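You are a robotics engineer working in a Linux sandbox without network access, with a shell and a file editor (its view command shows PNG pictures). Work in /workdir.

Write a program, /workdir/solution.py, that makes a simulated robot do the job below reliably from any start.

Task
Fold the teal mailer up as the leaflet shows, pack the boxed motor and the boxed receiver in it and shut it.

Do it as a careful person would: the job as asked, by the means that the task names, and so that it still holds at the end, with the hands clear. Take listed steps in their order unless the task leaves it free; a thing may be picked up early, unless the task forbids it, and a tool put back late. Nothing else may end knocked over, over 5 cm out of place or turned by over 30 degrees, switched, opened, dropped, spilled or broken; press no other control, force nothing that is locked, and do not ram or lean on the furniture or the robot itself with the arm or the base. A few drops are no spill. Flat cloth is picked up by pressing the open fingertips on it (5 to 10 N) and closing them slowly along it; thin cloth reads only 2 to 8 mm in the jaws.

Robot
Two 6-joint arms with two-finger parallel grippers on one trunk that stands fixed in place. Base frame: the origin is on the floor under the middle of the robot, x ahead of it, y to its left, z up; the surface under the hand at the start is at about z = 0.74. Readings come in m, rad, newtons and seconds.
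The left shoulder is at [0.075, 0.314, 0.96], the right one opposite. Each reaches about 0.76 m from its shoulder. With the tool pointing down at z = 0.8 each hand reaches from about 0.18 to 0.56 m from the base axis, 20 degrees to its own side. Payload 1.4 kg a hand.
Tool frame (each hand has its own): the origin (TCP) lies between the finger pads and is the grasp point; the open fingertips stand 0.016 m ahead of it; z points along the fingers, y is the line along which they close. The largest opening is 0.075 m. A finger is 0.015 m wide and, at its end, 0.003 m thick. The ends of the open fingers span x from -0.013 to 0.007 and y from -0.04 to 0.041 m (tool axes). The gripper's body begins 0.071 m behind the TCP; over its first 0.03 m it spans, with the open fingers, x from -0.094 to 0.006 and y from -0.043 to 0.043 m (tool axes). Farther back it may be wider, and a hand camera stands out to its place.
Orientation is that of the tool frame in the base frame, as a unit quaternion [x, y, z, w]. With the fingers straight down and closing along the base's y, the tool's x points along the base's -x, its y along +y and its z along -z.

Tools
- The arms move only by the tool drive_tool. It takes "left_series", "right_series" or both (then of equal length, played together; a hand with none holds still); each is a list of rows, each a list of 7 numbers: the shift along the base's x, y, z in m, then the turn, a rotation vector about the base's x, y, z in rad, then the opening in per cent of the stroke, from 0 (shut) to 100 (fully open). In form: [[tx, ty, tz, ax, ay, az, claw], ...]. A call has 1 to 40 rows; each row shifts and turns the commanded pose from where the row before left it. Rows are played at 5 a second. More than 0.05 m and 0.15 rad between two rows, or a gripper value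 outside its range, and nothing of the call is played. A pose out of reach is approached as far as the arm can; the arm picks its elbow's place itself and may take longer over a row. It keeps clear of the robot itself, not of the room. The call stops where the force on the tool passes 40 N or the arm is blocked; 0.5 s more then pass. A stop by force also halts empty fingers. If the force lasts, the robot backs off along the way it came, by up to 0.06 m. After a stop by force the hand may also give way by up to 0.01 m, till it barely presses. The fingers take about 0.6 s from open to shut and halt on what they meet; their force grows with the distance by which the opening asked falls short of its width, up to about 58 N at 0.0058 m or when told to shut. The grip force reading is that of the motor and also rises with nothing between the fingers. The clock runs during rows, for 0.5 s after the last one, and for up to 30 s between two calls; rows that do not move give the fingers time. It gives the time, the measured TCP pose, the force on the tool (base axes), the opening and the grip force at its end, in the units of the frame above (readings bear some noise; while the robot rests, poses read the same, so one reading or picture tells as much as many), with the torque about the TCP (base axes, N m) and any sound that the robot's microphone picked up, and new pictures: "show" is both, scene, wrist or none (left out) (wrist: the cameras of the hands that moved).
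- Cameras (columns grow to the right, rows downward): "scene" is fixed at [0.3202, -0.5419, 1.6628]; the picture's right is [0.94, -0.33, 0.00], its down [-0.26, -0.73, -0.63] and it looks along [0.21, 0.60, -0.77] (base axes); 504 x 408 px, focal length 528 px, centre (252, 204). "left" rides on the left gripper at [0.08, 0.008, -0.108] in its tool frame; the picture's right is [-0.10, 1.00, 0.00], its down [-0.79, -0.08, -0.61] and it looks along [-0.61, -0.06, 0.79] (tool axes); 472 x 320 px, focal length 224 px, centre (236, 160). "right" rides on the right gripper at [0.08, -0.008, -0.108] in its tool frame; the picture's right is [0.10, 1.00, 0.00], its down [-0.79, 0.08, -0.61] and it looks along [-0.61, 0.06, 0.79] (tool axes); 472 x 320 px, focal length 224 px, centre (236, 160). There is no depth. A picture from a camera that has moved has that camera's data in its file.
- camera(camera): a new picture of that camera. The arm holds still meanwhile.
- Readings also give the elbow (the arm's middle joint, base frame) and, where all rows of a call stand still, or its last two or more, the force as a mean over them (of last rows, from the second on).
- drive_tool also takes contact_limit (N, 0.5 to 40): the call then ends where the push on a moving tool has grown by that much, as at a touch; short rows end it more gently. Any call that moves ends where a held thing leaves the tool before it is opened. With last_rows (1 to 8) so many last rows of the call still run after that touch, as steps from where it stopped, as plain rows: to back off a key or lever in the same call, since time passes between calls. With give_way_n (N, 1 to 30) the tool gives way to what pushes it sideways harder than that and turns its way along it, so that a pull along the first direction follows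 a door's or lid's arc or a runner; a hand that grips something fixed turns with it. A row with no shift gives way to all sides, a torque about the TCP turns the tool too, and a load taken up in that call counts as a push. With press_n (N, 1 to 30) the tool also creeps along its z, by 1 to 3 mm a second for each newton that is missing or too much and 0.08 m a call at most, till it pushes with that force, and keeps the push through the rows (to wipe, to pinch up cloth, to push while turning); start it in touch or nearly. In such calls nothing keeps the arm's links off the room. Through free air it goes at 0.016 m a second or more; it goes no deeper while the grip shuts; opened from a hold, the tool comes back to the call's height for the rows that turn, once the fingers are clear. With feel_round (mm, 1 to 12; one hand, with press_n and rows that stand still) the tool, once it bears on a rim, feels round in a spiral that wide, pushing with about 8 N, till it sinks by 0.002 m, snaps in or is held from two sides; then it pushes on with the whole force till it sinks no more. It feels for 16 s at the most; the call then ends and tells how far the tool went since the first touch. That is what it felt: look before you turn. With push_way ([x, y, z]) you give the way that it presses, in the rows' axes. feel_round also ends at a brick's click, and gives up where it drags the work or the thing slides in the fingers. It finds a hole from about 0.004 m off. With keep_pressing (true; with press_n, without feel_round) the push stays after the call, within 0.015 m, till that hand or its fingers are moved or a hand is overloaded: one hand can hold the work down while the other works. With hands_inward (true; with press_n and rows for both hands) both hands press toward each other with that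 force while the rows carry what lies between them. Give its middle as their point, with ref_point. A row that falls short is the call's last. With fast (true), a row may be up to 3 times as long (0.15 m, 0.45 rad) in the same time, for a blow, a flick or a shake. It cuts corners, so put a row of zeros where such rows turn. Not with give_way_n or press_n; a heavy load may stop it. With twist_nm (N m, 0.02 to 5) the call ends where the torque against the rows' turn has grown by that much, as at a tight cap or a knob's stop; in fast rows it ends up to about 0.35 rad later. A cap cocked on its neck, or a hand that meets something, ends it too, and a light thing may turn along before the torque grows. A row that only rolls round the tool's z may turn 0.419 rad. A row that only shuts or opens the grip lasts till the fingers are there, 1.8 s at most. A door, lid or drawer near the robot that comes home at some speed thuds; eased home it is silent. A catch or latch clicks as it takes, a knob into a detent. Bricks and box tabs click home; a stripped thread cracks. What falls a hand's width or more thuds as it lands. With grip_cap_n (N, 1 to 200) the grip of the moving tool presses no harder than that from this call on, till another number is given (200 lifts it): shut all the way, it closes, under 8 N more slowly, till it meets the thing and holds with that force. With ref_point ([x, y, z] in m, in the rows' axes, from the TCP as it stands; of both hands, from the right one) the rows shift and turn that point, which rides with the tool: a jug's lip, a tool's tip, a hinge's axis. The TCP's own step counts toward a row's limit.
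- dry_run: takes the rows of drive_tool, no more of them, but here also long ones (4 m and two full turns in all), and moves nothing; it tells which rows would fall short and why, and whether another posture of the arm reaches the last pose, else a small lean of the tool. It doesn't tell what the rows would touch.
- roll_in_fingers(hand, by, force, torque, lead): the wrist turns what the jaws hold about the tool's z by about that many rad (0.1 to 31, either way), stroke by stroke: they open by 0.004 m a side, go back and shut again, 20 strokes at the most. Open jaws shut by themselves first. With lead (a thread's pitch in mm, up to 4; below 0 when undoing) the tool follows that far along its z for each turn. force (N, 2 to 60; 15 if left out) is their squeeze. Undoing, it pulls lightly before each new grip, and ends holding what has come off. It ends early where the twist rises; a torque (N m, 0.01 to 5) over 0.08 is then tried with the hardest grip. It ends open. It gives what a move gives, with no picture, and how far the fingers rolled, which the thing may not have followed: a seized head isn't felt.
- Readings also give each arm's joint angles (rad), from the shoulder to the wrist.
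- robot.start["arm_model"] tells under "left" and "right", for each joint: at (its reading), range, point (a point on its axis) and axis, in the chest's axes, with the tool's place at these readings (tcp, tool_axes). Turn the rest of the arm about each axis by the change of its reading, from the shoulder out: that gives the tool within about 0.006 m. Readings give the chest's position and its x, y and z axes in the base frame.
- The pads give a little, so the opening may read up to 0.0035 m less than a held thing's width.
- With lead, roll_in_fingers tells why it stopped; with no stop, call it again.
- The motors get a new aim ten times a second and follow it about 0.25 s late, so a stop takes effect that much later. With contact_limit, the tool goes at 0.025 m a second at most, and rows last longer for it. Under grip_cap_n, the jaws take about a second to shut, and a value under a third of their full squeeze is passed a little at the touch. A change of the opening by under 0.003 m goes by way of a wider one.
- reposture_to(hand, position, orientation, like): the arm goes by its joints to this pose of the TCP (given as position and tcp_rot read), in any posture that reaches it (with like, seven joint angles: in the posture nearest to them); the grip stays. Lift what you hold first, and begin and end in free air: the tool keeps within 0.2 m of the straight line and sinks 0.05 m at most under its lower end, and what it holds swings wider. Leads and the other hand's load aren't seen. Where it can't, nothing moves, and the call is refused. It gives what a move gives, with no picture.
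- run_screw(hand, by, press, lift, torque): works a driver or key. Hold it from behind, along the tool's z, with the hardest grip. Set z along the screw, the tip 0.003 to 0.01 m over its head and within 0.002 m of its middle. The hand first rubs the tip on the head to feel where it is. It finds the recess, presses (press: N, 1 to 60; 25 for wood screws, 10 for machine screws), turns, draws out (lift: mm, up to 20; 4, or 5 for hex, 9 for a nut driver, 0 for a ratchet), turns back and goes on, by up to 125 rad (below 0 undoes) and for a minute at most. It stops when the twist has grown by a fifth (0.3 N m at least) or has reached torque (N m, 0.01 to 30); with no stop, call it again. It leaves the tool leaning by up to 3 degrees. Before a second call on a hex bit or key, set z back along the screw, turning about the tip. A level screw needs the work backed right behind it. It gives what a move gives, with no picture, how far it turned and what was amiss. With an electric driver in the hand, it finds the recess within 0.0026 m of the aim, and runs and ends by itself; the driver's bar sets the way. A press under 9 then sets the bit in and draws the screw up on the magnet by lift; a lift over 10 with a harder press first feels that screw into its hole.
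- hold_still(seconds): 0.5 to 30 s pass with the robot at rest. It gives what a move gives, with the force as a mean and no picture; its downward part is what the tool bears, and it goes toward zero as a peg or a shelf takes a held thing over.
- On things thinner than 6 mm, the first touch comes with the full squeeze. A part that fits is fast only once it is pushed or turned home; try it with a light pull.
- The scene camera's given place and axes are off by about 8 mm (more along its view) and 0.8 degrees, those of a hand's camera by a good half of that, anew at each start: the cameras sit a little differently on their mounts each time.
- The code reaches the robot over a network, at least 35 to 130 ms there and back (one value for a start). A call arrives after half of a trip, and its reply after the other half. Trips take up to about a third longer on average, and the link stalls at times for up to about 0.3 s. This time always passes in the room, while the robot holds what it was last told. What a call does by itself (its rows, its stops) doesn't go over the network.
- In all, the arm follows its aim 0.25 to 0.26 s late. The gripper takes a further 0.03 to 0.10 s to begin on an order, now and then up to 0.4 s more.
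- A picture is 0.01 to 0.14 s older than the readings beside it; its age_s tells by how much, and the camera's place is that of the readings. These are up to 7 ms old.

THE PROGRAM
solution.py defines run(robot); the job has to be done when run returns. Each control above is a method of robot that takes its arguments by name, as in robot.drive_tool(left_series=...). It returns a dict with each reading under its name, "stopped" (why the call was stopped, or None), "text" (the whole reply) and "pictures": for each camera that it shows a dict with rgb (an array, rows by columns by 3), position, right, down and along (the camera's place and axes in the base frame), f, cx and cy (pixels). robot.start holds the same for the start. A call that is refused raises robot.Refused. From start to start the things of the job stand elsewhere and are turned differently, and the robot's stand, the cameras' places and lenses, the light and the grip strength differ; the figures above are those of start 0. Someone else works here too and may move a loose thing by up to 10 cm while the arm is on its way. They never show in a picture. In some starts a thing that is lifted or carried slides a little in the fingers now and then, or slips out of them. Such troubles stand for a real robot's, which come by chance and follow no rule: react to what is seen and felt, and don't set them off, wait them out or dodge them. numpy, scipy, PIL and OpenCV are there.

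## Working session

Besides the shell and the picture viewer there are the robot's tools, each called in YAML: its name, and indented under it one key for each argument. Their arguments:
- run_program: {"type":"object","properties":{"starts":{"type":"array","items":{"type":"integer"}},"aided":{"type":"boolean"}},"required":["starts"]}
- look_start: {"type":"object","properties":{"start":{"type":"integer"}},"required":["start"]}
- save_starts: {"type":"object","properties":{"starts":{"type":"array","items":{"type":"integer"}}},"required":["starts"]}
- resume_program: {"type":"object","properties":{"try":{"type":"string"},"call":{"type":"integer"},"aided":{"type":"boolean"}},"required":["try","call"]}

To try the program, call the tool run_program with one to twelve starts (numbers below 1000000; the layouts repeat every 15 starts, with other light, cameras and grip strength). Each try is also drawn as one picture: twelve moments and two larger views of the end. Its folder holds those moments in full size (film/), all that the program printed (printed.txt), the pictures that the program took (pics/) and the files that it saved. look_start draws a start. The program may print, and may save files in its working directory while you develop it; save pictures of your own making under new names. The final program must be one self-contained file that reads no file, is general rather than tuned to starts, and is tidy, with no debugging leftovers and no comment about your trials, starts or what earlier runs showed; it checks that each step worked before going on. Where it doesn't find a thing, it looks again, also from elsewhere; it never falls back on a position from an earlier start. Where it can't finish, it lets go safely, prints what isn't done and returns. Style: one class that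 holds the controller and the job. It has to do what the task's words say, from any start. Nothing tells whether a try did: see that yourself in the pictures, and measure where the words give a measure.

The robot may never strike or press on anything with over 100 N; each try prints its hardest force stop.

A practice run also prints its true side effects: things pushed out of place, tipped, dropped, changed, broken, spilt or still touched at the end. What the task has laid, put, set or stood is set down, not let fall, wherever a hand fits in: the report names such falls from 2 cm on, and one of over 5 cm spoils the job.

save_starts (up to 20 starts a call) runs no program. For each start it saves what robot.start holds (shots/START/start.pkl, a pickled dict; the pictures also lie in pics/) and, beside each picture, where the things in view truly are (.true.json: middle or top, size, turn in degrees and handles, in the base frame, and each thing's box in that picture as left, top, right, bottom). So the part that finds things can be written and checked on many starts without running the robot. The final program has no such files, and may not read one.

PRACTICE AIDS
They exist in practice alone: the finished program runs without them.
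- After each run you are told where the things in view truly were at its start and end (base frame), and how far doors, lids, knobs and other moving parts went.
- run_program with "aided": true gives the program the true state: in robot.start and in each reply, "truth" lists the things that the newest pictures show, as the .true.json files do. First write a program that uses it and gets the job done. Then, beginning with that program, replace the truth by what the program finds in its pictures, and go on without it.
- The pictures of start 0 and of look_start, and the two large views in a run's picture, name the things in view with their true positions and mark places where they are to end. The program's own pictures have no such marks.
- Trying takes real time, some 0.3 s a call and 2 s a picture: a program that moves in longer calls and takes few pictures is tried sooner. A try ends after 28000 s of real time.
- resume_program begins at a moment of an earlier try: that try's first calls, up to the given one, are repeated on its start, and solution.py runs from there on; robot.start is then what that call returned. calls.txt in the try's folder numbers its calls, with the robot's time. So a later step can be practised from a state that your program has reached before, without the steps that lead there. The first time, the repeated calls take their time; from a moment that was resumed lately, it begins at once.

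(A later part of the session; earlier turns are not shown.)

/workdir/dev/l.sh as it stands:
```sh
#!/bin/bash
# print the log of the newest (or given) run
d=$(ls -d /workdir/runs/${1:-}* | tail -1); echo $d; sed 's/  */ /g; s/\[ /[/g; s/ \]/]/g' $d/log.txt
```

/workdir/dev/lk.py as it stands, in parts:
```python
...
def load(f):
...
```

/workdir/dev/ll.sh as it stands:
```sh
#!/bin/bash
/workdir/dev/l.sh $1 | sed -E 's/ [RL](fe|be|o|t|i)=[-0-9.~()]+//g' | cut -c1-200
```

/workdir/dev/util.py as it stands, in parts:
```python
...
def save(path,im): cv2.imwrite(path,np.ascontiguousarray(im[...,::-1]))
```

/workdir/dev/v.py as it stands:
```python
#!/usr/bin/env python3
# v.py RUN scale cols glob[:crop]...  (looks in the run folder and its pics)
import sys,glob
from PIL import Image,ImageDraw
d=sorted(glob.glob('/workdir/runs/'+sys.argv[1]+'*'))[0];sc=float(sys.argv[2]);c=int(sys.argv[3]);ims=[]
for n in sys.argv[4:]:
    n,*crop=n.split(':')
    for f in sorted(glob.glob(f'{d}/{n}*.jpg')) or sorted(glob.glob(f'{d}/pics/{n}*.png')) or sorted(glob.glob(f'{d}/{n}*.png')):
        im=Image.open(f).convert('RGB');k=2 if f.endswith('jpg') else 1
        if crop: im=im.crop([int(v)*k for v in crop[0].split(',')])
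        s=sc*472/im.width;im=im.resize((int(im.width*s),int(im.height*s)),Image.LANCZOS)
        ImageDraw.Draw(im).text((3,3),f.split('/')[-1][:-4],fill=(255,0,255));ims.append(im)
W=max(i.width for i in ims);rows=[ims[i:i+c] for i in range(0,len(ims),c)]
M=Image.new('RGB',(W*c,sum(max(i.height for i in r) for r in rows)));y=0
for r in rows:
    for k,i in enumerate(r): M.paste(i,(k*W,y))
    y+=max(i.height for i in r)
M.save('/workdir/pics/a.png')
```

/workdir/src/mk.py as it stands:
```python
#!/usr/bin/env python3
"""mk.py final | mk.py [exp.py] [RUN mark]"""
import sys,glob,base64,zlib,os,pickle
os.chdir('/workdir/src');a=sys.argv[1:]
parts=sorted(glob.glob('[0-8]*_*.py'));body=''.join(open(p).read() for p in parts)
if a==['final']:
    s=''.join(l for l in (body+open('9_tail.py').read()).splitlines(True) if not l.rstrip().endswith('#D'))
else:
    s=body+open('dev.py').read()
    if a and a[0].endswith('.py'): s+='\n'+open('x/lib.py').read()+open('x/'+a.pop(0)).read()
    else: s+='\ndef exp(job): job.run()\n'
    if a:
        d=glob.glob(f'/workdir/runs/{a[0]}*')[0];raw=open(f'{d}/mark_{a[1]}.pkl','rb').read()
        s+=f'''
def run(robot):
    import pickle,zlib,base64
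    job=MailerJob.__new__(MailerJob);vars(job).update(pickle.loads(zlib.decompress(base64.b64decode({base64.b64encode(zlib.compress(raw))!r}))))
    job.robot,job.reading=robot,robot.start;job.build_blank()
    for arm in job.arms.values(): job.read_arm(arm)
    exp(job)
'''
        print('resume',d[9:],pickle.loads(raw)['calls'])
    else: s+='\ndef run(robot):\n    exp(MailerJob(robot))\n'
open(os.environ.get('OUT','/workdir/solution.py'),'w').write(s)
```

```bash
cd /workdir; dev/ll.sh | grep -v -E 'eased|opened| out '
```

```text
/workdir/runs/092_start11
282 LOOK [1, -1] 0.84/364 [398.3 -2.8] -90.2 d [-0.2 0.] front=80 back=81 lid=-16 tuck=-3
286 LOOK [1] 0.87/133 [400.8 -1.] -89.9 d [2.4 1.8] front=79(80) back=81(80) lid=-15
291 wing 3 [0.405, -0.013, 0.742] -89.0 front=79.6 back=79.5 lid=-19.7 tuck=-1.3 Rw=145.3
295 LOOK [1] 0.87/132 [403.8 2.5] -87.5 d [3. 3.5] front=79(80) back=81(79) lid=-15(-13) Rw=87(86)
300 wing 1.50 [0.405, -0.013, 0.742] -90.0 front=79.4 back=78.9 lid=-19.2 tuck=-1.3 Rw=156.1
304 LOOK [1] 0.89/133 [405.1 3.3] -87.5 d [1.3 0.7] front=79(79) back=80(78) lid=-16 Rw=95(94)
314 LOOK [1, -1] 0.77/326 [405.5 1.8] -87.6 d [0.4 -1.5] front=79 back=80 lid=-16 Rw=94(94)
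318 LOOK [-1] 0.78/153 [407.4 -0.5] -87.7 d [1.9 -2.3] front=79(79) back=80(78) lid=-16 Rw=95(93)
323 wing 3 [0.411, -0.015, 0.742] -92.0 front=79.5 lid=-20.6 tuck=-1.2 Lw=153.8
327 LOOK [-1] 0.81/129 [409.7 -1.8] -89.6 d [2.2 -1.3] front=78(79) back=80(78) lid=-16 Rw=95(93) Lw=90(90)
327 MARK wings t=681
330 tuck pinched 5.50 [0.412, -0.015, 0.741] -92.0 front=78.9 back=78.1 lid=-17.6 tuck=24.1 Rw=93.4 Lw=89.9
332 tuck folded [0.412, -0.015, 0.741] -92.0 front=78.9 back=78.1 lid=-7.0 tuck=63.4 Rw=93.4 Lw=89.9
341 tuck most [0.41, -0.016, 0.742] -91.0 back=78.1 lid=-7.3 tuck=85.8 Rw=93.4 Lw=89.9
344 lid forward [0.408, -0.015, 0.741] -92.0 front=78.9 back=78.2 lid=34.4 tuck=45.2 Rw=93.4 Lw=89.9
350 LOOK [1, -1] 0.75/336 [409.4 -4.6] -89.5 d [-0.3 -2.8] front=78 back=79 lid=18 tuck=51 Rw=94(93) Lw=90(90)
350 MARK tuck t=738
351 l [0. 75. 40.2] e [0. -2.4 -0.7] F [0.5 -0.1 0.2] w0
352 l [0.8 58. 38.9] e [0.8 -1.4 -2.] F [-0. -0.1 -0.2] w0
353 LOOK [1] 0.81/105 [407.3 -4.1] -88.8 d [-2.1 0.5] front=79(79) back=79(78) lid=18(18) tuck=51 Rw=94(93) Lw=90(90)
354 r [0.1 37.2 187.2] e [0.1 -0.5 1.5] F [-0.4 0.1 0.] w47
355 r [0.2 1.6 140.] e [0.2 5.5 1.8] F [0.3 -1.2 -0.6] w47
356 A [0.406, -0.019, 0.742] -91.0 back=78.4 lid=41.2 tuck=64.7 Rw=93.3 Lw=89.8
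357 r [2.2 -15.5 86.4] e [2.2 -2.6 -3.2] F [-0.5 2.4 -1.9] w48
358 B [0.407, -0.019, 0.741] -90.0 front=79.0 back=78.5 lid=71.8 tuck=80.4 Rw=93.3 Lw=89.8
359 r [0.3 -14.8 65.7] e [0.3 3.7 2.4] F [-0.4 2. -2.] w47
360 C [0.409, -0.021, 0.741] -89.0 front=79.0 back=78.5 lid=87.3 tuck=80.4 Rw=93.3 Lw=89.8
361 r [3.2 -16.2 66.4] e [3.2 -1.5 -4.8] F [0.4 -1.2 -2.5] w47
362 D [0.408, -0.021, 0.741] -89.0 front=79.0 back=78.5 lid=87.3 tuck=80.4 Rw=93.3 Lw=89.8
363 r [4.4 -21.4 64.8] e [4.4 3.3 -5.1] F [0.5 -2.2 -2.3] w62
364 D2 [0.408, -0.021, 0.741] -89.0 front=78.9 back=78.5 lid=90.3 tuck=79.9 Rw=93.3 Lw=89.8
365 r [7.3 -27.9 56.3] e [7.3 0.6 -11.1] F [0.7 -1.8 -2.] w66 GAP 34
366 r [4.9 -29.3 56.3] e [10. 0.6 -13.6] F [0.3 -1.9 -1.6] w66 GAP 33
367 r [4.2 -29.2 56.2] e [12.7 1.1 -12.3] F [-0.6 -1.7 -2.9] w66 GAP 32
368 E [0.404, -0.024, 0.741] -89.0 front=79.0 back=78.5 lid=104.6 tuck=72.8 Rw=93.3 Lw=89.8
370 E2 [0.404, -0.023, 0.741] -89.0 front=79.0 back=78.5 lid=104.6 tuck=72.8 Rw=93.3 Lw=89.8
371 r [-7.6 -29.3 91.] e [1. 1. -2.5] F [0.3 -0.9 3.] w66
372 F [0.404, -0.023, 0.741] -89.0 front=79.0 back=78.5 lid=104.6 tuck=72.8 Rw=93.3 Lw=89.8
373 r [-5.7 -30. 180.4] e [2.9 0.3 -3.1] F [-0. -0.7 2.1] w66
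374 l [108.4 81. 107.4] e [-0.3 -1.7 -3.5] F [0.1 0.3 0.1] w0
375 r [189.5 -23.5 127.6] e [-0.5 -3.5 -2.4] F [0.5 0.4 1.7] w0
376 l [189.9 -20.3 128.6] e [-0.1 -0.3 -1.4] F [0. 0.1 -0.] w0
378 LOOK [1, -1] 0.76/290 [404.6 -9.] -86.8 d [-2.7 -4.9] front=79 back=80 lid=96 tuck=80~8 Rw=94(93) Lw=90(90)
378 MARK shut t=791
381 G [0.404, -0.023, 0.741] -89.0 front=79.0 back=78.5 lid=104.7 tuck=72.7 Rw=93.3 Lw=89.8
386 LOOK [1, -1] 0.74/239 [404.5 -10.] -86.8 d [-0.1 -1.] front=79 back=80 lid=96 tuck=72~6 Rw=94(93) Lw=90(90)
390 [0.405, -0.023, 0.741] -89.0 front=79.0 back=78.3 lid=104.8 tuck=72.6 Rw=93.3 Lw=89.8
```

```bash
cd /workdir; dev/v.py 092 1.5 2 v386_l:50,0,300,170 v386_r:172,0,422,170 film/11:200,150,700,550 film/08:200,150,700,550
```

```text
(no output)
```

View /workdir/pics/a.png

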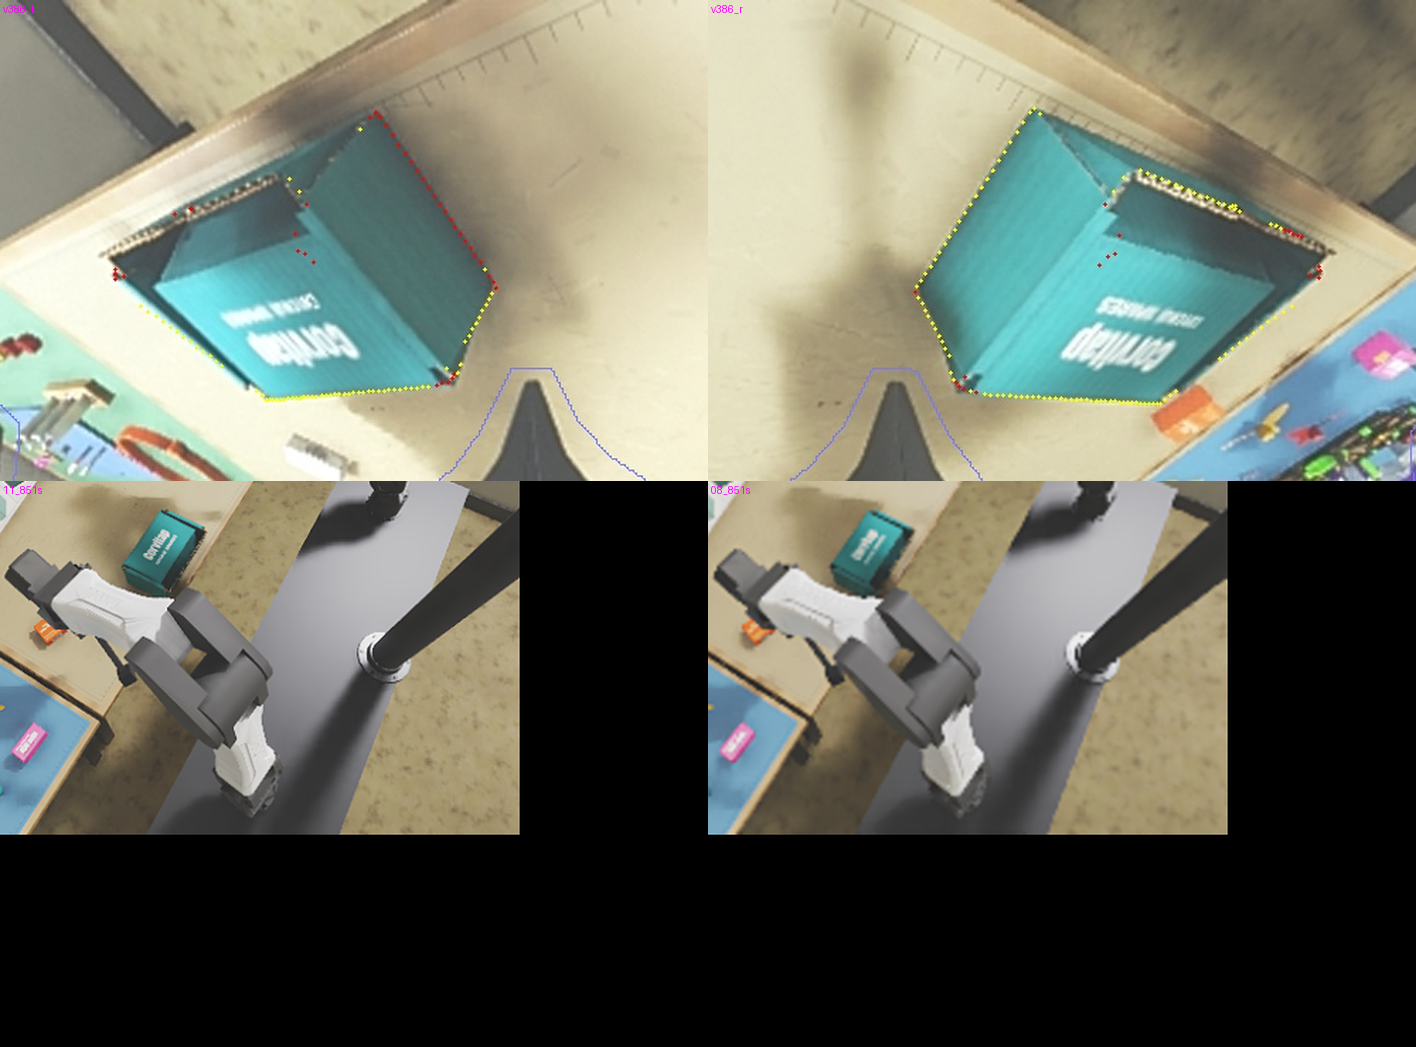

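```bash
cd /workdir; ls shots | tr '\n' ' '; python3 - <<'E'
import json,glob
from PIL import Image,ImageDraw
ss=sorted(int(s.split('/')[-1]) for s in glob.glob('shots/*'))[:20]
M=Image.new('RGB',(160*10,160*4))
for i,s in enumerate(ss):
    im=Image.open(f'shots/{s}/pics/000_scene.png').convert('RGB');d=json.load(open(f'shots/{s}/pics/000_scene.true.json'))
    d=d if isinstance(d,list) else d['things']
    for k,n in enumerate(('boxed motor','boxed receiver')):
        t=[t for t in d if t['name']==n]
        if not t or 'box' not in t[0]: print(s,n,'missing');continue
        b=t[0]['box'];c=((b[0]+b[2])//2,(b[1]+b[3])//2)
        cr=im.crop((c[0]-32,c[1]-32,c[0]+32,c[1]+32)).resize((160,160),Image.LANCZOS);ImageDraw.Draw(cr).text((2,2),str(s),fill=(255,0,255))
        M.paste(cr,((i%10)*160,((i//10)*2+k)*160))
M.save('pics/a.png')
E
```

```text
0 1 10 11 12 13 14 2 3 4 5 6 7 8 9 3 boxed receiver missing
4 boxed motor missing
```

View /workdir/pics/a.png

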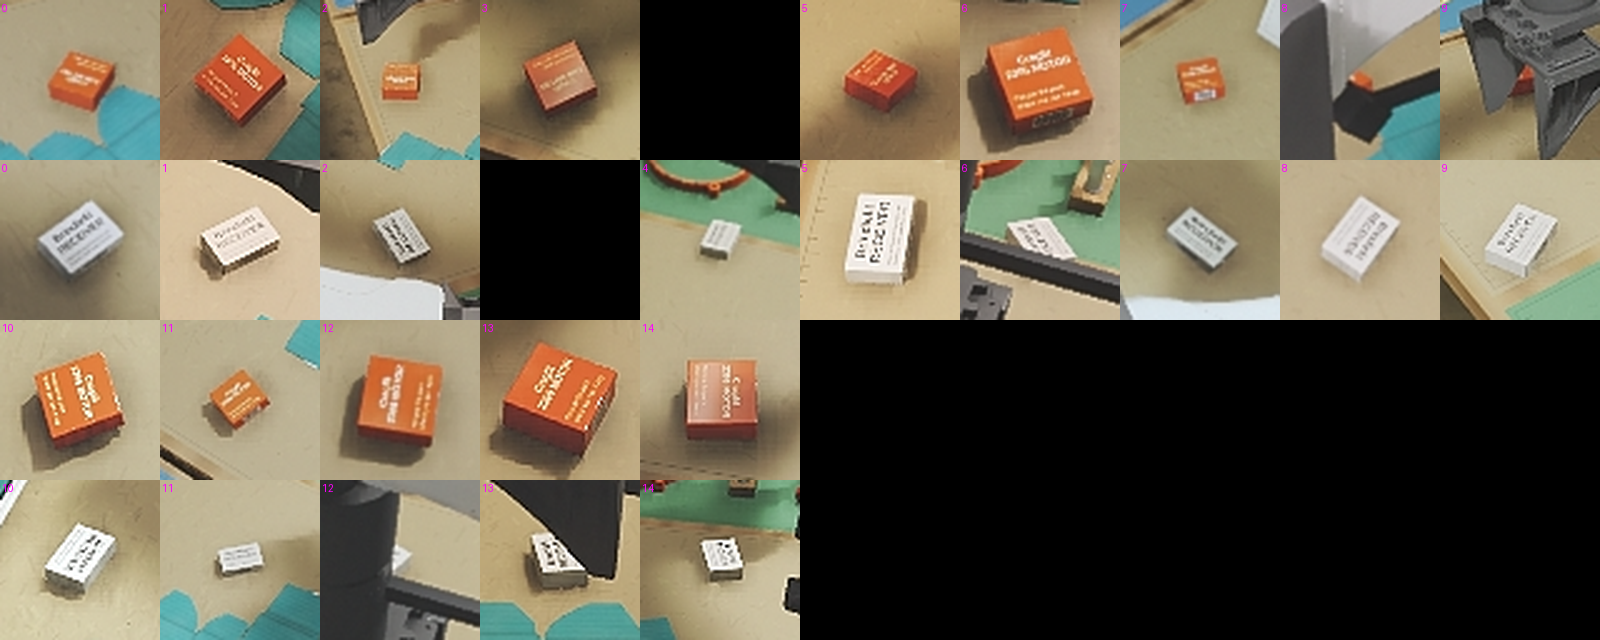

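```bash
cd /workdir/src; wc -l *.py x/*.py; cat 0_head.py 1_arm.py
```

```text
  152 0_head.py
  207 1_arm.py
  350 2_see.py
  114 3_cal.py
   42 4_lay.py
   69 5_tools.py
  165 6_walls.py
  131 7_sides.py
  109 8_lid.py
    3 9_tail.py
  105 dev.py
   10 ed.py
   24 mk.py
   13 x/a.py
   18 x/b.py
   84 x/lib.py
 1596 total
"""Fold a roll-end mailer, pack two boxed parts in it and shut it.

Lengths are in mm and forces in N. The mailer's frame has its origin under the middle of its
floor, x to the right-hand wall, y to the lid and z up. Moves are written for the right hand
(side +1) and mirrored for the left one (side -1). A tool pose is that of the fingertips.
"""
import re
from functools import partial
from types import SimpleNamespace

import cv2
import numpy as np
from scipy.ndimage import map_coordinates
from scipy.spatial.transform import Rotation

RIGHT, LEFT = 1, -1
HANDS = {RIGHT: 'right', LEFT: 'left'}
TABLE = 740.0
CARD = 3.0
TIP_AHEAD = 16.0
STROKE = 75.0
X, Y, Z = np.eye(3)
TCP = np.eye(4) - TIP_AHEAD * np.outer(np.eye(4)[2], np.eye(4)[3])
ROW_UNITS = np.array([1e3, 1e3, 1e3, 1, 1, 1])  # the robot takes rows to four decimals of m and rad

JOINTS = [0, 1, 3, 4, 5, 6]
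STIFFNESS = np.array([80, 80, 80, 10, 10, 10]) * 1e3
FRICTION = np.array([4.5, 12, 9.5, 8, 7.5, 7]) * 1e-3
# Spread of the arm's errors: joint zeros, joint gains, sag, place of the base, camera mount.
ERROR_SPREAD = np.r_[[.05] * 6, [.015] * 6, .003, .003, .015, .015, [4] * 3, [.005] * 3,
                     [5] * 3, [.01] * 3]
LINK_WEIGHTS = np.triu(np.tile([1.5, 1, .5, 1.2], (4, 1))) * 9.81e-3
USUAL_POSTURE = np.array([.4, .8, 1.3, .8, 1.57, 0])
# One finger's cross-sections: distance behind the tip, least x, thickness.
FINGER = np.array([(0, -7, 2.5), (21, -26, 8), (33, -40, 13), (45, -60, 22), (54, -82, 28),
                   (63, -100, 28), (72, -100, 28)])
FINGER_EDGES = np.array([(x, sign * np.interp(behind, FINGER[:, 0], FINGER[:, 2]), -behind)
                         for behind in range(55) for sign in (1, -1)
                         for x in np.linspace(np.interp(behind, FINGER[:, 0], FINGER[:, 1]), 6, 5)])
TIP_CORNER = np.array([5.5, 1.3, 0])

# The flat blank. Each panel: parent, direction away from its crease, place of the crease, outline.
BLANK = {
    'floor': (None, None, 0, [(-83.2, -44.5), (83.2, -44.5), (83.2, 44.5), (-83.2, 44.5)]),
    'front': ('floor', -Y, 44.5, [(80, -44.5), (-80, -44.5), (-80, -100.1), (-10.7, -100.1),
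                                  (-7.6, -92.4), (0, -89.3), (7.6, -92.4), (10.7, -100.1),
                                  (80, -100.1)]),
    'back': ('floor', Y, 44.5, [(-80, 44.5), (80, 44.5), (80, 101.3), (-80, 101.3)]),
    'lid': ('back', Y, 101.3, [(-72, 101.3), (72, 101.3), (72, 187.1), (-72, 187.1)]),
    'tuck': ('lid', Y, 187.1, [(-66.4, 187.1), (66.4, 187.1), (66.4, 220), (61.8, 229.2),
                               (52, 237.5), (-52, 237.5), (-61.8, 229.2), (-66.4, 220)]),
}
for _s in HANDS:
    for _name, _parent, _crease, _outline in [
        ('front ear', 'front', 80, [(80, -98.3), (95, -97.1), (119, -82.6), (119, -52),
                                    (115, -47.5), (80, -47.5)]),
        ('back ear', 'back', 80, [(80, 47.5), (115, 47.5), (119, 52), (119, 82.6), (95, 97.1),
                                  (80, 98.3)]),
        ('wing', 'lid', 72, [(72, 105), (78, 105.5), (88, 109.2), (98, 115.2), (109.2, 127),
                             (118.8, 141), (118.8, 164), (72, 179.3)]),
        ('outer', 'floor', 83.2, [(83.2, -45.6), (140.2, -45.6), (140.2, 45.6), (83.2, 45.6)]),
        ('top', ('outer', _s), 140.2, [(140.2, -41.6), (147.1, -41.3), (147.1, 41.3),
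                                       (140.2, 41.6)]),
        ('inner', ('top', _s), 147.1, [(147.1, -41.3), (200, -38.7), (200, 38.7), (147.1, 41.3)]),
    ]:
        BLANK[_name, _s] = (_parent, _s * X, _crease, [(_s * x, y) for x, y in _outline[::_s]])
PANELS = list(BLANK)
CREASE_INSET = 1.2  # by so much a folded crease is rounded off
BLANK_MIDDLE = np.array([0, 45., 0])

# Places over the blank's middle, and attitudes, from which the hand cameras are calibrated.
FIRST_VIEWS = [((120, -90, 130), (20, 40, 25)), ((110, -60, 80), (15, 50, 0)), ((150, -50, 70), (45, 80, 5)),
               ((120, -120, 80), (35, 15, 55)), ((130, -40, 60), (25, 45, 30))]
CLOSE_VIEWS = [((100, -90, 90), (10, 40, 20)), ((170, -50, 45), (45, 90, 0)), ((120, -130, 50), (40, 5, 75)),
               ((90, 0, 60), (55, 85, 5)), ((90, -70, 45), (25, 20, -20)), ((110, -30, 130), (35, 50, 30)),
               ((200, -60, 60), (15, 60, 10))]


class Failed(Exception):
    """A step did not work."""


def frame(rotation=np.eye(3), place=(0, 0, 0)):
    result = np.eye(4)
    result[:3, :3], result[:3, 3] = rotation, place
    return result


def spin(vector):
    """Rotation matrix of a rotation vector."""
    return cv2.Rodrigues(np.asarray(vector, float))[0]


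def turn(axis, degrees):
    return spin(np.asarray(axis) * np.radians(degrees))


def turn_between(start, end):
    """Rotation vector that takes one frame's axes to another's."""
    r = end[:3, :3] @ start[:3, :3].T
    half = np.array([r[2, 1] - r[1, 2], r[0, 2] - r[2, 0], r[1, 0] - r[0, 1]]) / 2
    sine = np.sqrt(half @ half) + 1e-12
    return half * np.arctan2(sine, (r.trace() - 1) / 2) / sine


def cross(a, b):
    return a[..., [1, 2, 0]] * b[..., [2, 0, 1]] - a[..., [2, 0, 1]] * b[..., [1, 2, 0]]


def hinge(axis, point, radians):
    rotation = spin(axis * radians)
    return frame(rotation, point - rotation @ point)


def carry(pose, points):
    return np.asarray(points, float) @ pose[:3, :3].T + pose[:3, 3]


def nudge(pose, twist):
    """A pose shifted by twist[:3] and turned about its own origin by twist[3:]."""
    return frame(spin(twist[3:]) @ pose[:3, :3], pose[:3, 3] + twist[:3])


def twist_between(start, end):
    return np.concatenate([end[:3, 3] - start[:3, 3], turn_between(start, end)])


def attitude(tilt, heading, yaw, skew=0):
    """Axes of the right tool: its camera yawed from the front to the right, its tip tilted
    towards a heading (0 to the lid, 90 to the left), and a last turn about the closing line."""
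    return (turn(turn(Z, heading) @ X, tilt) @ turn(Z, yaw + 90) @ np.diag([-1., 1, -1])
            @ turn(Y, skew))


def wrap(degrees, period=360):
    return (degrees + period / 2) % period - period / 2


class MailerJob:
    """The controller of both arms, the cameras' model of the mailer, and the job's steps."""

    def __init__(self, robot):
        self.robot = robot
        self.reading = robot.start
        self.arms = {side: self.new_arm(side) for side in HANDS}
        self.scene_error = np.zeros(6)
        self.state = np.zeros(2 + len(PANELS))
        self.spread = np.diag(np.r_[400, 400, .01, [1e-6] * (len(PANELS) - 1)])
        self.sightings, self.blank_places, self.fingertips = [], [], {}
        self.clicked = False
        self.build_blank()

    # ---- The arms' geometry ----

    def new_arm(self, side):
        model = self.reading['arm_model'][HANDS[side]]
        chest = np.array(self.reading['chest position']) * 1e3
        axes = np.array(model['axis'])[JOINTS]
        tool = frame(Rotation.from_matrix(np.array(model['tool_axes']).T).as_matrix(),
                     np.array(model['tcp']) * 1e3 + chest) @ frame(place=TIP_AHEAD * Z)
        arm = SimpleNamespace(
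            side=side, name=HANDS[side], zero=np.array(model['at'])[JOINTS], tool=tool,
            limits=np.array(model['range'])[JOINTS], axes=axes / np.linalg.norm(axes, axis=1)[:, None],
            points=np.array(model['point'])[JOINTS] * 1e3 + chest, errors=np.zeros(len(ERROR_SPREAD)),
            local=np.zeros(6), way=np.zeros(6), force=np.zeros(3))
        arm.screws = np.array([(hinge(axis, point, np.pi / 2) - hinge(axis, point, -np.pi / 2)) / 2
                               for axis, point in zip(arm.axes, arm.points)])
        arm.opening = min(STROKE, self.reading[arm.name + '_gripper_width'] * 1e3)
        self.read_arm(arm)
        arm.aim, arm.wanted = arm.read, arm.joints
        arm.goal = self.true_pose(arm, arm.joints)
        arm.mount = np.linalg.inv(arm.read) @ self.given_camera(self.reading['pictures'][arm.name])
        return arm

    def read_arm(self, arm):
        reading = self.reading
        arm.read = frame(Rotation.from_quat(reading[arm.name + '_tcp_rot']).as_matrix(),
                         np.array(reading[arm.name + '_position']) * 1e3) @ frame(place=TIP_AHEAD * Z)
        arm.joints = self.solve(arm, arm.read, np.array(reading[arm.name + '_joint angles'])[JOINTS])[0]
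        arm.width = reading[arm.name + '_gripper_width'] * 1e3

    @staticmethod
    def chain(arm, joints):
        """The ideal arm's tip pose, with a point on each joint's axis and those axes."""
        angles = (joints - arm.zero)[:, None, None]
        links = np.eye(4) + np.sin(angles) * arm.screws + (1 - np.cos(angles)) * (arm.screws @ arm.screws)
        for index in range(1, 6):
            links[index] = links[index - 1] @ links[index]
        points = (links[:, :3, :3] @ arm.points[..., None])[..., 0] + links[:, :3, 3]
        return links[5] @ arm.tool, points, (links[:, :3, :3] @ arm.axes[..., None])[..., 0]

    def levers(self, arm, joints):
        """How the tip moves with each joint."""
        pose, points, axes = self.chain(arm, joints)
        return cross(axes, pose[:3, 3] - points)

    def solve(self, arm, target, joints):
        """The ideal arm's joint angles for a tip pose, and how far they fall short of it."""
        scale = np.r_[1, 1, 1, 200, 200, 200]
        for _ in range(50):
            pose, points, axes = self.chain(arm, joints)
            miss = twist_between(pose, target) * scale
            if np.linalg.norm(miss) < .01:
                break
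            slope = np.hstack([cross(axes, pose[:3, 3] - points), 200 * axes]).T
            step = np.linalg.solve(slope.T @ slope + 10 * np.eye(6), slope.T @ miss)
            joints = joints + step * min(1, .4 / np.abs(step).max())
        return joints, np.linalg.norm(miss)

    def joint_errors(self, arm, joints, errors):
        """By how much the joints truly stand off their readings."""
        pose, points, axes = self.chain(arm, joints)
        middles = np.vstack([(points[1:4] + points[2:5]) / 2, carry(pose, (-35, 0, -130))])
        levers = np.einsum('jk,jki->ji', LINK_WEIGHTS, middles - points[1:5, None])
        result = errors[:6] + errors[6:12] * (joints - USUAL_POSTURE)
        result[1:5] += errors[12:16] * cross(levers, axes[1:5])[:, 2]
        return result

    @staticmethod
    def base_error(errors):
        middle = frame(place=(400, 0, TABLE))
        return nudge(middle, errors[16:22]) @ np.linalg.inv(middle)

    def true_pose(self, arm, joints, errors=None):
        errors = arm.errors if errors is None else errors
        pose = self.chain(arm, joints + self.joint_errors(arm, joints, errors))[0]
        return nudge(self.base_error(errors) @ pose, arm.local)

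    def joints_for(self, arm, pose, near):
        """The readings at which the tip truly has this pose."""
        ideal = np.linalg.inv(self.base_error(arm.errors)) @ nudge(pose, -arm.local)
        true, miss = self.solve(arm, ideal, near)
        joints = true - self.joint_errors(arm, true, arm.errors)
        joints = true - self.joint_errors(arm, joints, arm.errors)
        if miss > .5 or (joints < arm.limits[:, 0] + .03).any() or (joints > arm.limits[:, 1] - .03).any():
            self.log('UNREACH', arm.name, carry(np.linalg.inv(self.mailer()), pose[:3, 3]), joints, miss)  #D
            raise Failed(f'the {arm.name} hand cannot reach its place')
        return joints

    def tip(self, side):
        """Where the fingertips are, in the mailer's frame as the right hand would have it."""
        arm = self.arms[side]
        place = self.true_pose(arm, arm.joints)[:3, 3]
        return carry(np.linalg.inv(self.mailer()), place) * (side, 1, 1)

    # ---- Motion ----

    def at(self, side, place, axes, opening=0, push=(0, 0, 0), origin=None):
        """A waypoint from its right-handed description in the mailer's (or another) frame."""
        origin = self.mailer() if origin is None else origin
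        mirror = np.diag([side, 1., 1])
        pose = origin @ frame(mirror @ axes @ np.diag([1., side, 1]), mirror @ place)
        return SimpleNamespace(pose=pose, opening=opening, push=origin[:3, :3] @ mirror @ push)

    def plan(self, arm, waypoints, pace):
        """Rows through the waypoints that allow for the joints' friction and for the push."""
        steps, last = [], SimpleNamespace(pose=arm.goal, opening=arm.opening, push=arm.force)
        for number, point in enumerate(waypoints):
            twist = twist_between(last.pose, point.pose)
            length = max(np.linalg.norm(twist[:3]) / pace, np.linalg.norm(twist[3:]) / min(.12, pace / 150),
                         np.linalg.norm(point.push - last.push) / 3, 1)
            shares = np.linspace(0, 1, int(np.ceil(length - .01)) + 1)[1:]
            if point is waypoints[-1] and np.linalg.norm(twist[:3]) / len(shares) > 8:
                shares = np.r_[shares[:-1], 1 - np.array([.4, .12, 0]) / len(shares)]
            steps += [(number, nudge(last.pose, twist * share), point.opening,
                       last.push + (point.push - last.push) * share) for share in shares]
            last = point
        after = SimpleNamespace(**vars(arm))
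        rows, after.bound_for = [], []
        for number, pose, opening, push in steps:
            if pose[2, 3] < TABLE - 12:
                raise Failed('a move would go through the table')
            joints = self.joints_for(arm, pose, after.wanted)
            after.way = np.clip(after.way + (joints - after.wanted) / .002, -1, 1)
            lead = FRICTION * after.way + self.levers(arm, joints) @ push / STIFFNESS
            aim = self.chain(arm, joints + lead)[0]
            after.rows = getattr(after, 'rows', [])[:len(rows)] + [(joints, joints + lead, opening)]  #D
            tcp = after.aim @ TCP
            twist = twist_between(tcp, aim @ TCP)
            parts = int(max(np.linalg.norm(twist[:3]) / 49, np.linalg.norm(twist[3:]) / .148)) + 1
            row = np.round(twist / ROW_UNITS / parts, 4)
            rows += [[*row, opening / STROKE * 100]] * parts
            after.bound_for += [number] * parts
            after.aim = nudge(tcp, row * ROW_UNITS * parts) @ np.linalg.inv(TCP)
            after.wanted, after.goal, after.opening, after.force = joints, pose, opening, push
        return rows, after

    def move(self, paths, pace=35, **options):
        """Take one or both hands through waypoints at `pace` mm a row."""
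        plans = {side: self.plan(self.arms[side], path, pace) for side, path in paths.items()}
        count = max(len(rows) for rows, _ in plans.values())
        series = {}
        for side, (rows, after) in plans.items():
            rows += [[0] * 6 + rows[-1][6:]] * (count - len(rows))
            series[after.name + '_series'] = np.array(rows, float).tolist()
            vars(self.arms[side]).update(vars(after))
        for first in range(0, count, 40):
            self.reading = self.robot.drive_tool(
                **{name: rows[first:first + 40] for name, rows in series.items()}, **options)
            self.calls += 1  #D
            for arm in self.arms.values():
                self.read_arm(arm)
            self.trace(paths)  #D
            self.clicked |= 'click' in self.reading['text']
            stopped = self.reading['stopped'] or ''
            if stopped or 'approached as far' in self.reading['text']:
                holding = {side: [SimpleNamespace(pose=arm.goal, opening=arm.opening, push=arm.force)]
                           for side, arm in self.arms.items() if arm.force.any()}
                for side in HANDS if stopped else paths:
                    self.start_afresh(self.arms[side])
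                row = re.search(r'row (\d+)', self.reading['text'])
                if 'left the tool' not in stopped or not row:
                    raise Failed('an arm was stopped on its way')
                # Card that slips between the fingers ends a call too; the rest of the way still holds.
                done = first + int(row[1])
                rest = {side: path[self.arms[side].bound_for[:done][-1]:] for side, path in paths.items()}
                return self.move({**holding, **rest}, pace, **options)

    def steer(self, side, path, pace=6):
        """Take a hand to one waypoint after another, making up for how far it missed the last."""
        arm, extra = self.arms[side], np.zeros(3)
        for point in path:
            self.move({side: [SimpleNamespace(**{**vars(point), 'pose': frame(place=extra) @ point.pose})]}, pace)
            extra = np.clip(extra + .7 * (point.pose - self.true_pose(arm, arm.joints))[:3, 3], -10, 10)
            if getattr(point, 'peek', None): self.log(point.peek, extra, self.peek(-side))  #D

    def wait(self, seconds):
        self.robot.hold_still(seconds=seconds)
        self.calls += 1  #D

    def start_afresh(self, arm):
        """After a stop the robot aims at where the hand is."""
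        arm.aim, arm.wanted, arm.goal = arm.read, arm.joints, self.true_pose(arm, arm.joints)
        arm.way, arm.force = np.zeros(6), np.zeros(3)

    def resume_aim(self, side):
        """Tell the robot outright to aim at where a free hand is."""
        arm = self.arms[side]
        tcp = arm.read @ TCP
        self.reading = self.robot.reposture_to(
            hand=arm.name, position=(tcp[:3, 3] / 1e3).tolist(), orientation=Rotation.from_matrix(tcp[:3, :3]).as_quat().tolist(),
            like=self.reading[arm.name + '_joint angles'])
        self.calls += 1  #D
        self.start_afresh(arm)
        self.read_arm(arm)

    def felt(self, side):
        """The force that the tip exerts, from how far the joints trail their aims (base axes)."""
        arm = self.arms[side]
        trail = self.solve(arm, arm.aim, arm.joints)[0] - arm.joints - FRICTION * arm.way
        return np.linalg.lstsq(self.levers(arm, arm.joints) / (STIFFNESS * FRICTION)[:, None],
                               trail / FRICTION, rcond=None)[0]

    def here(self, side, shift=(0, 0, 0), opening=None):
        """The hand's present goal as a waypoint, shifted along the base's axes."""
        arm = self.arms[side]
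        return SimpleNamespace(pose=frame(place=shift) @ arm.goal, push=np.zeros(3),
                               opening=arm.opening if opening is None else opening)
```

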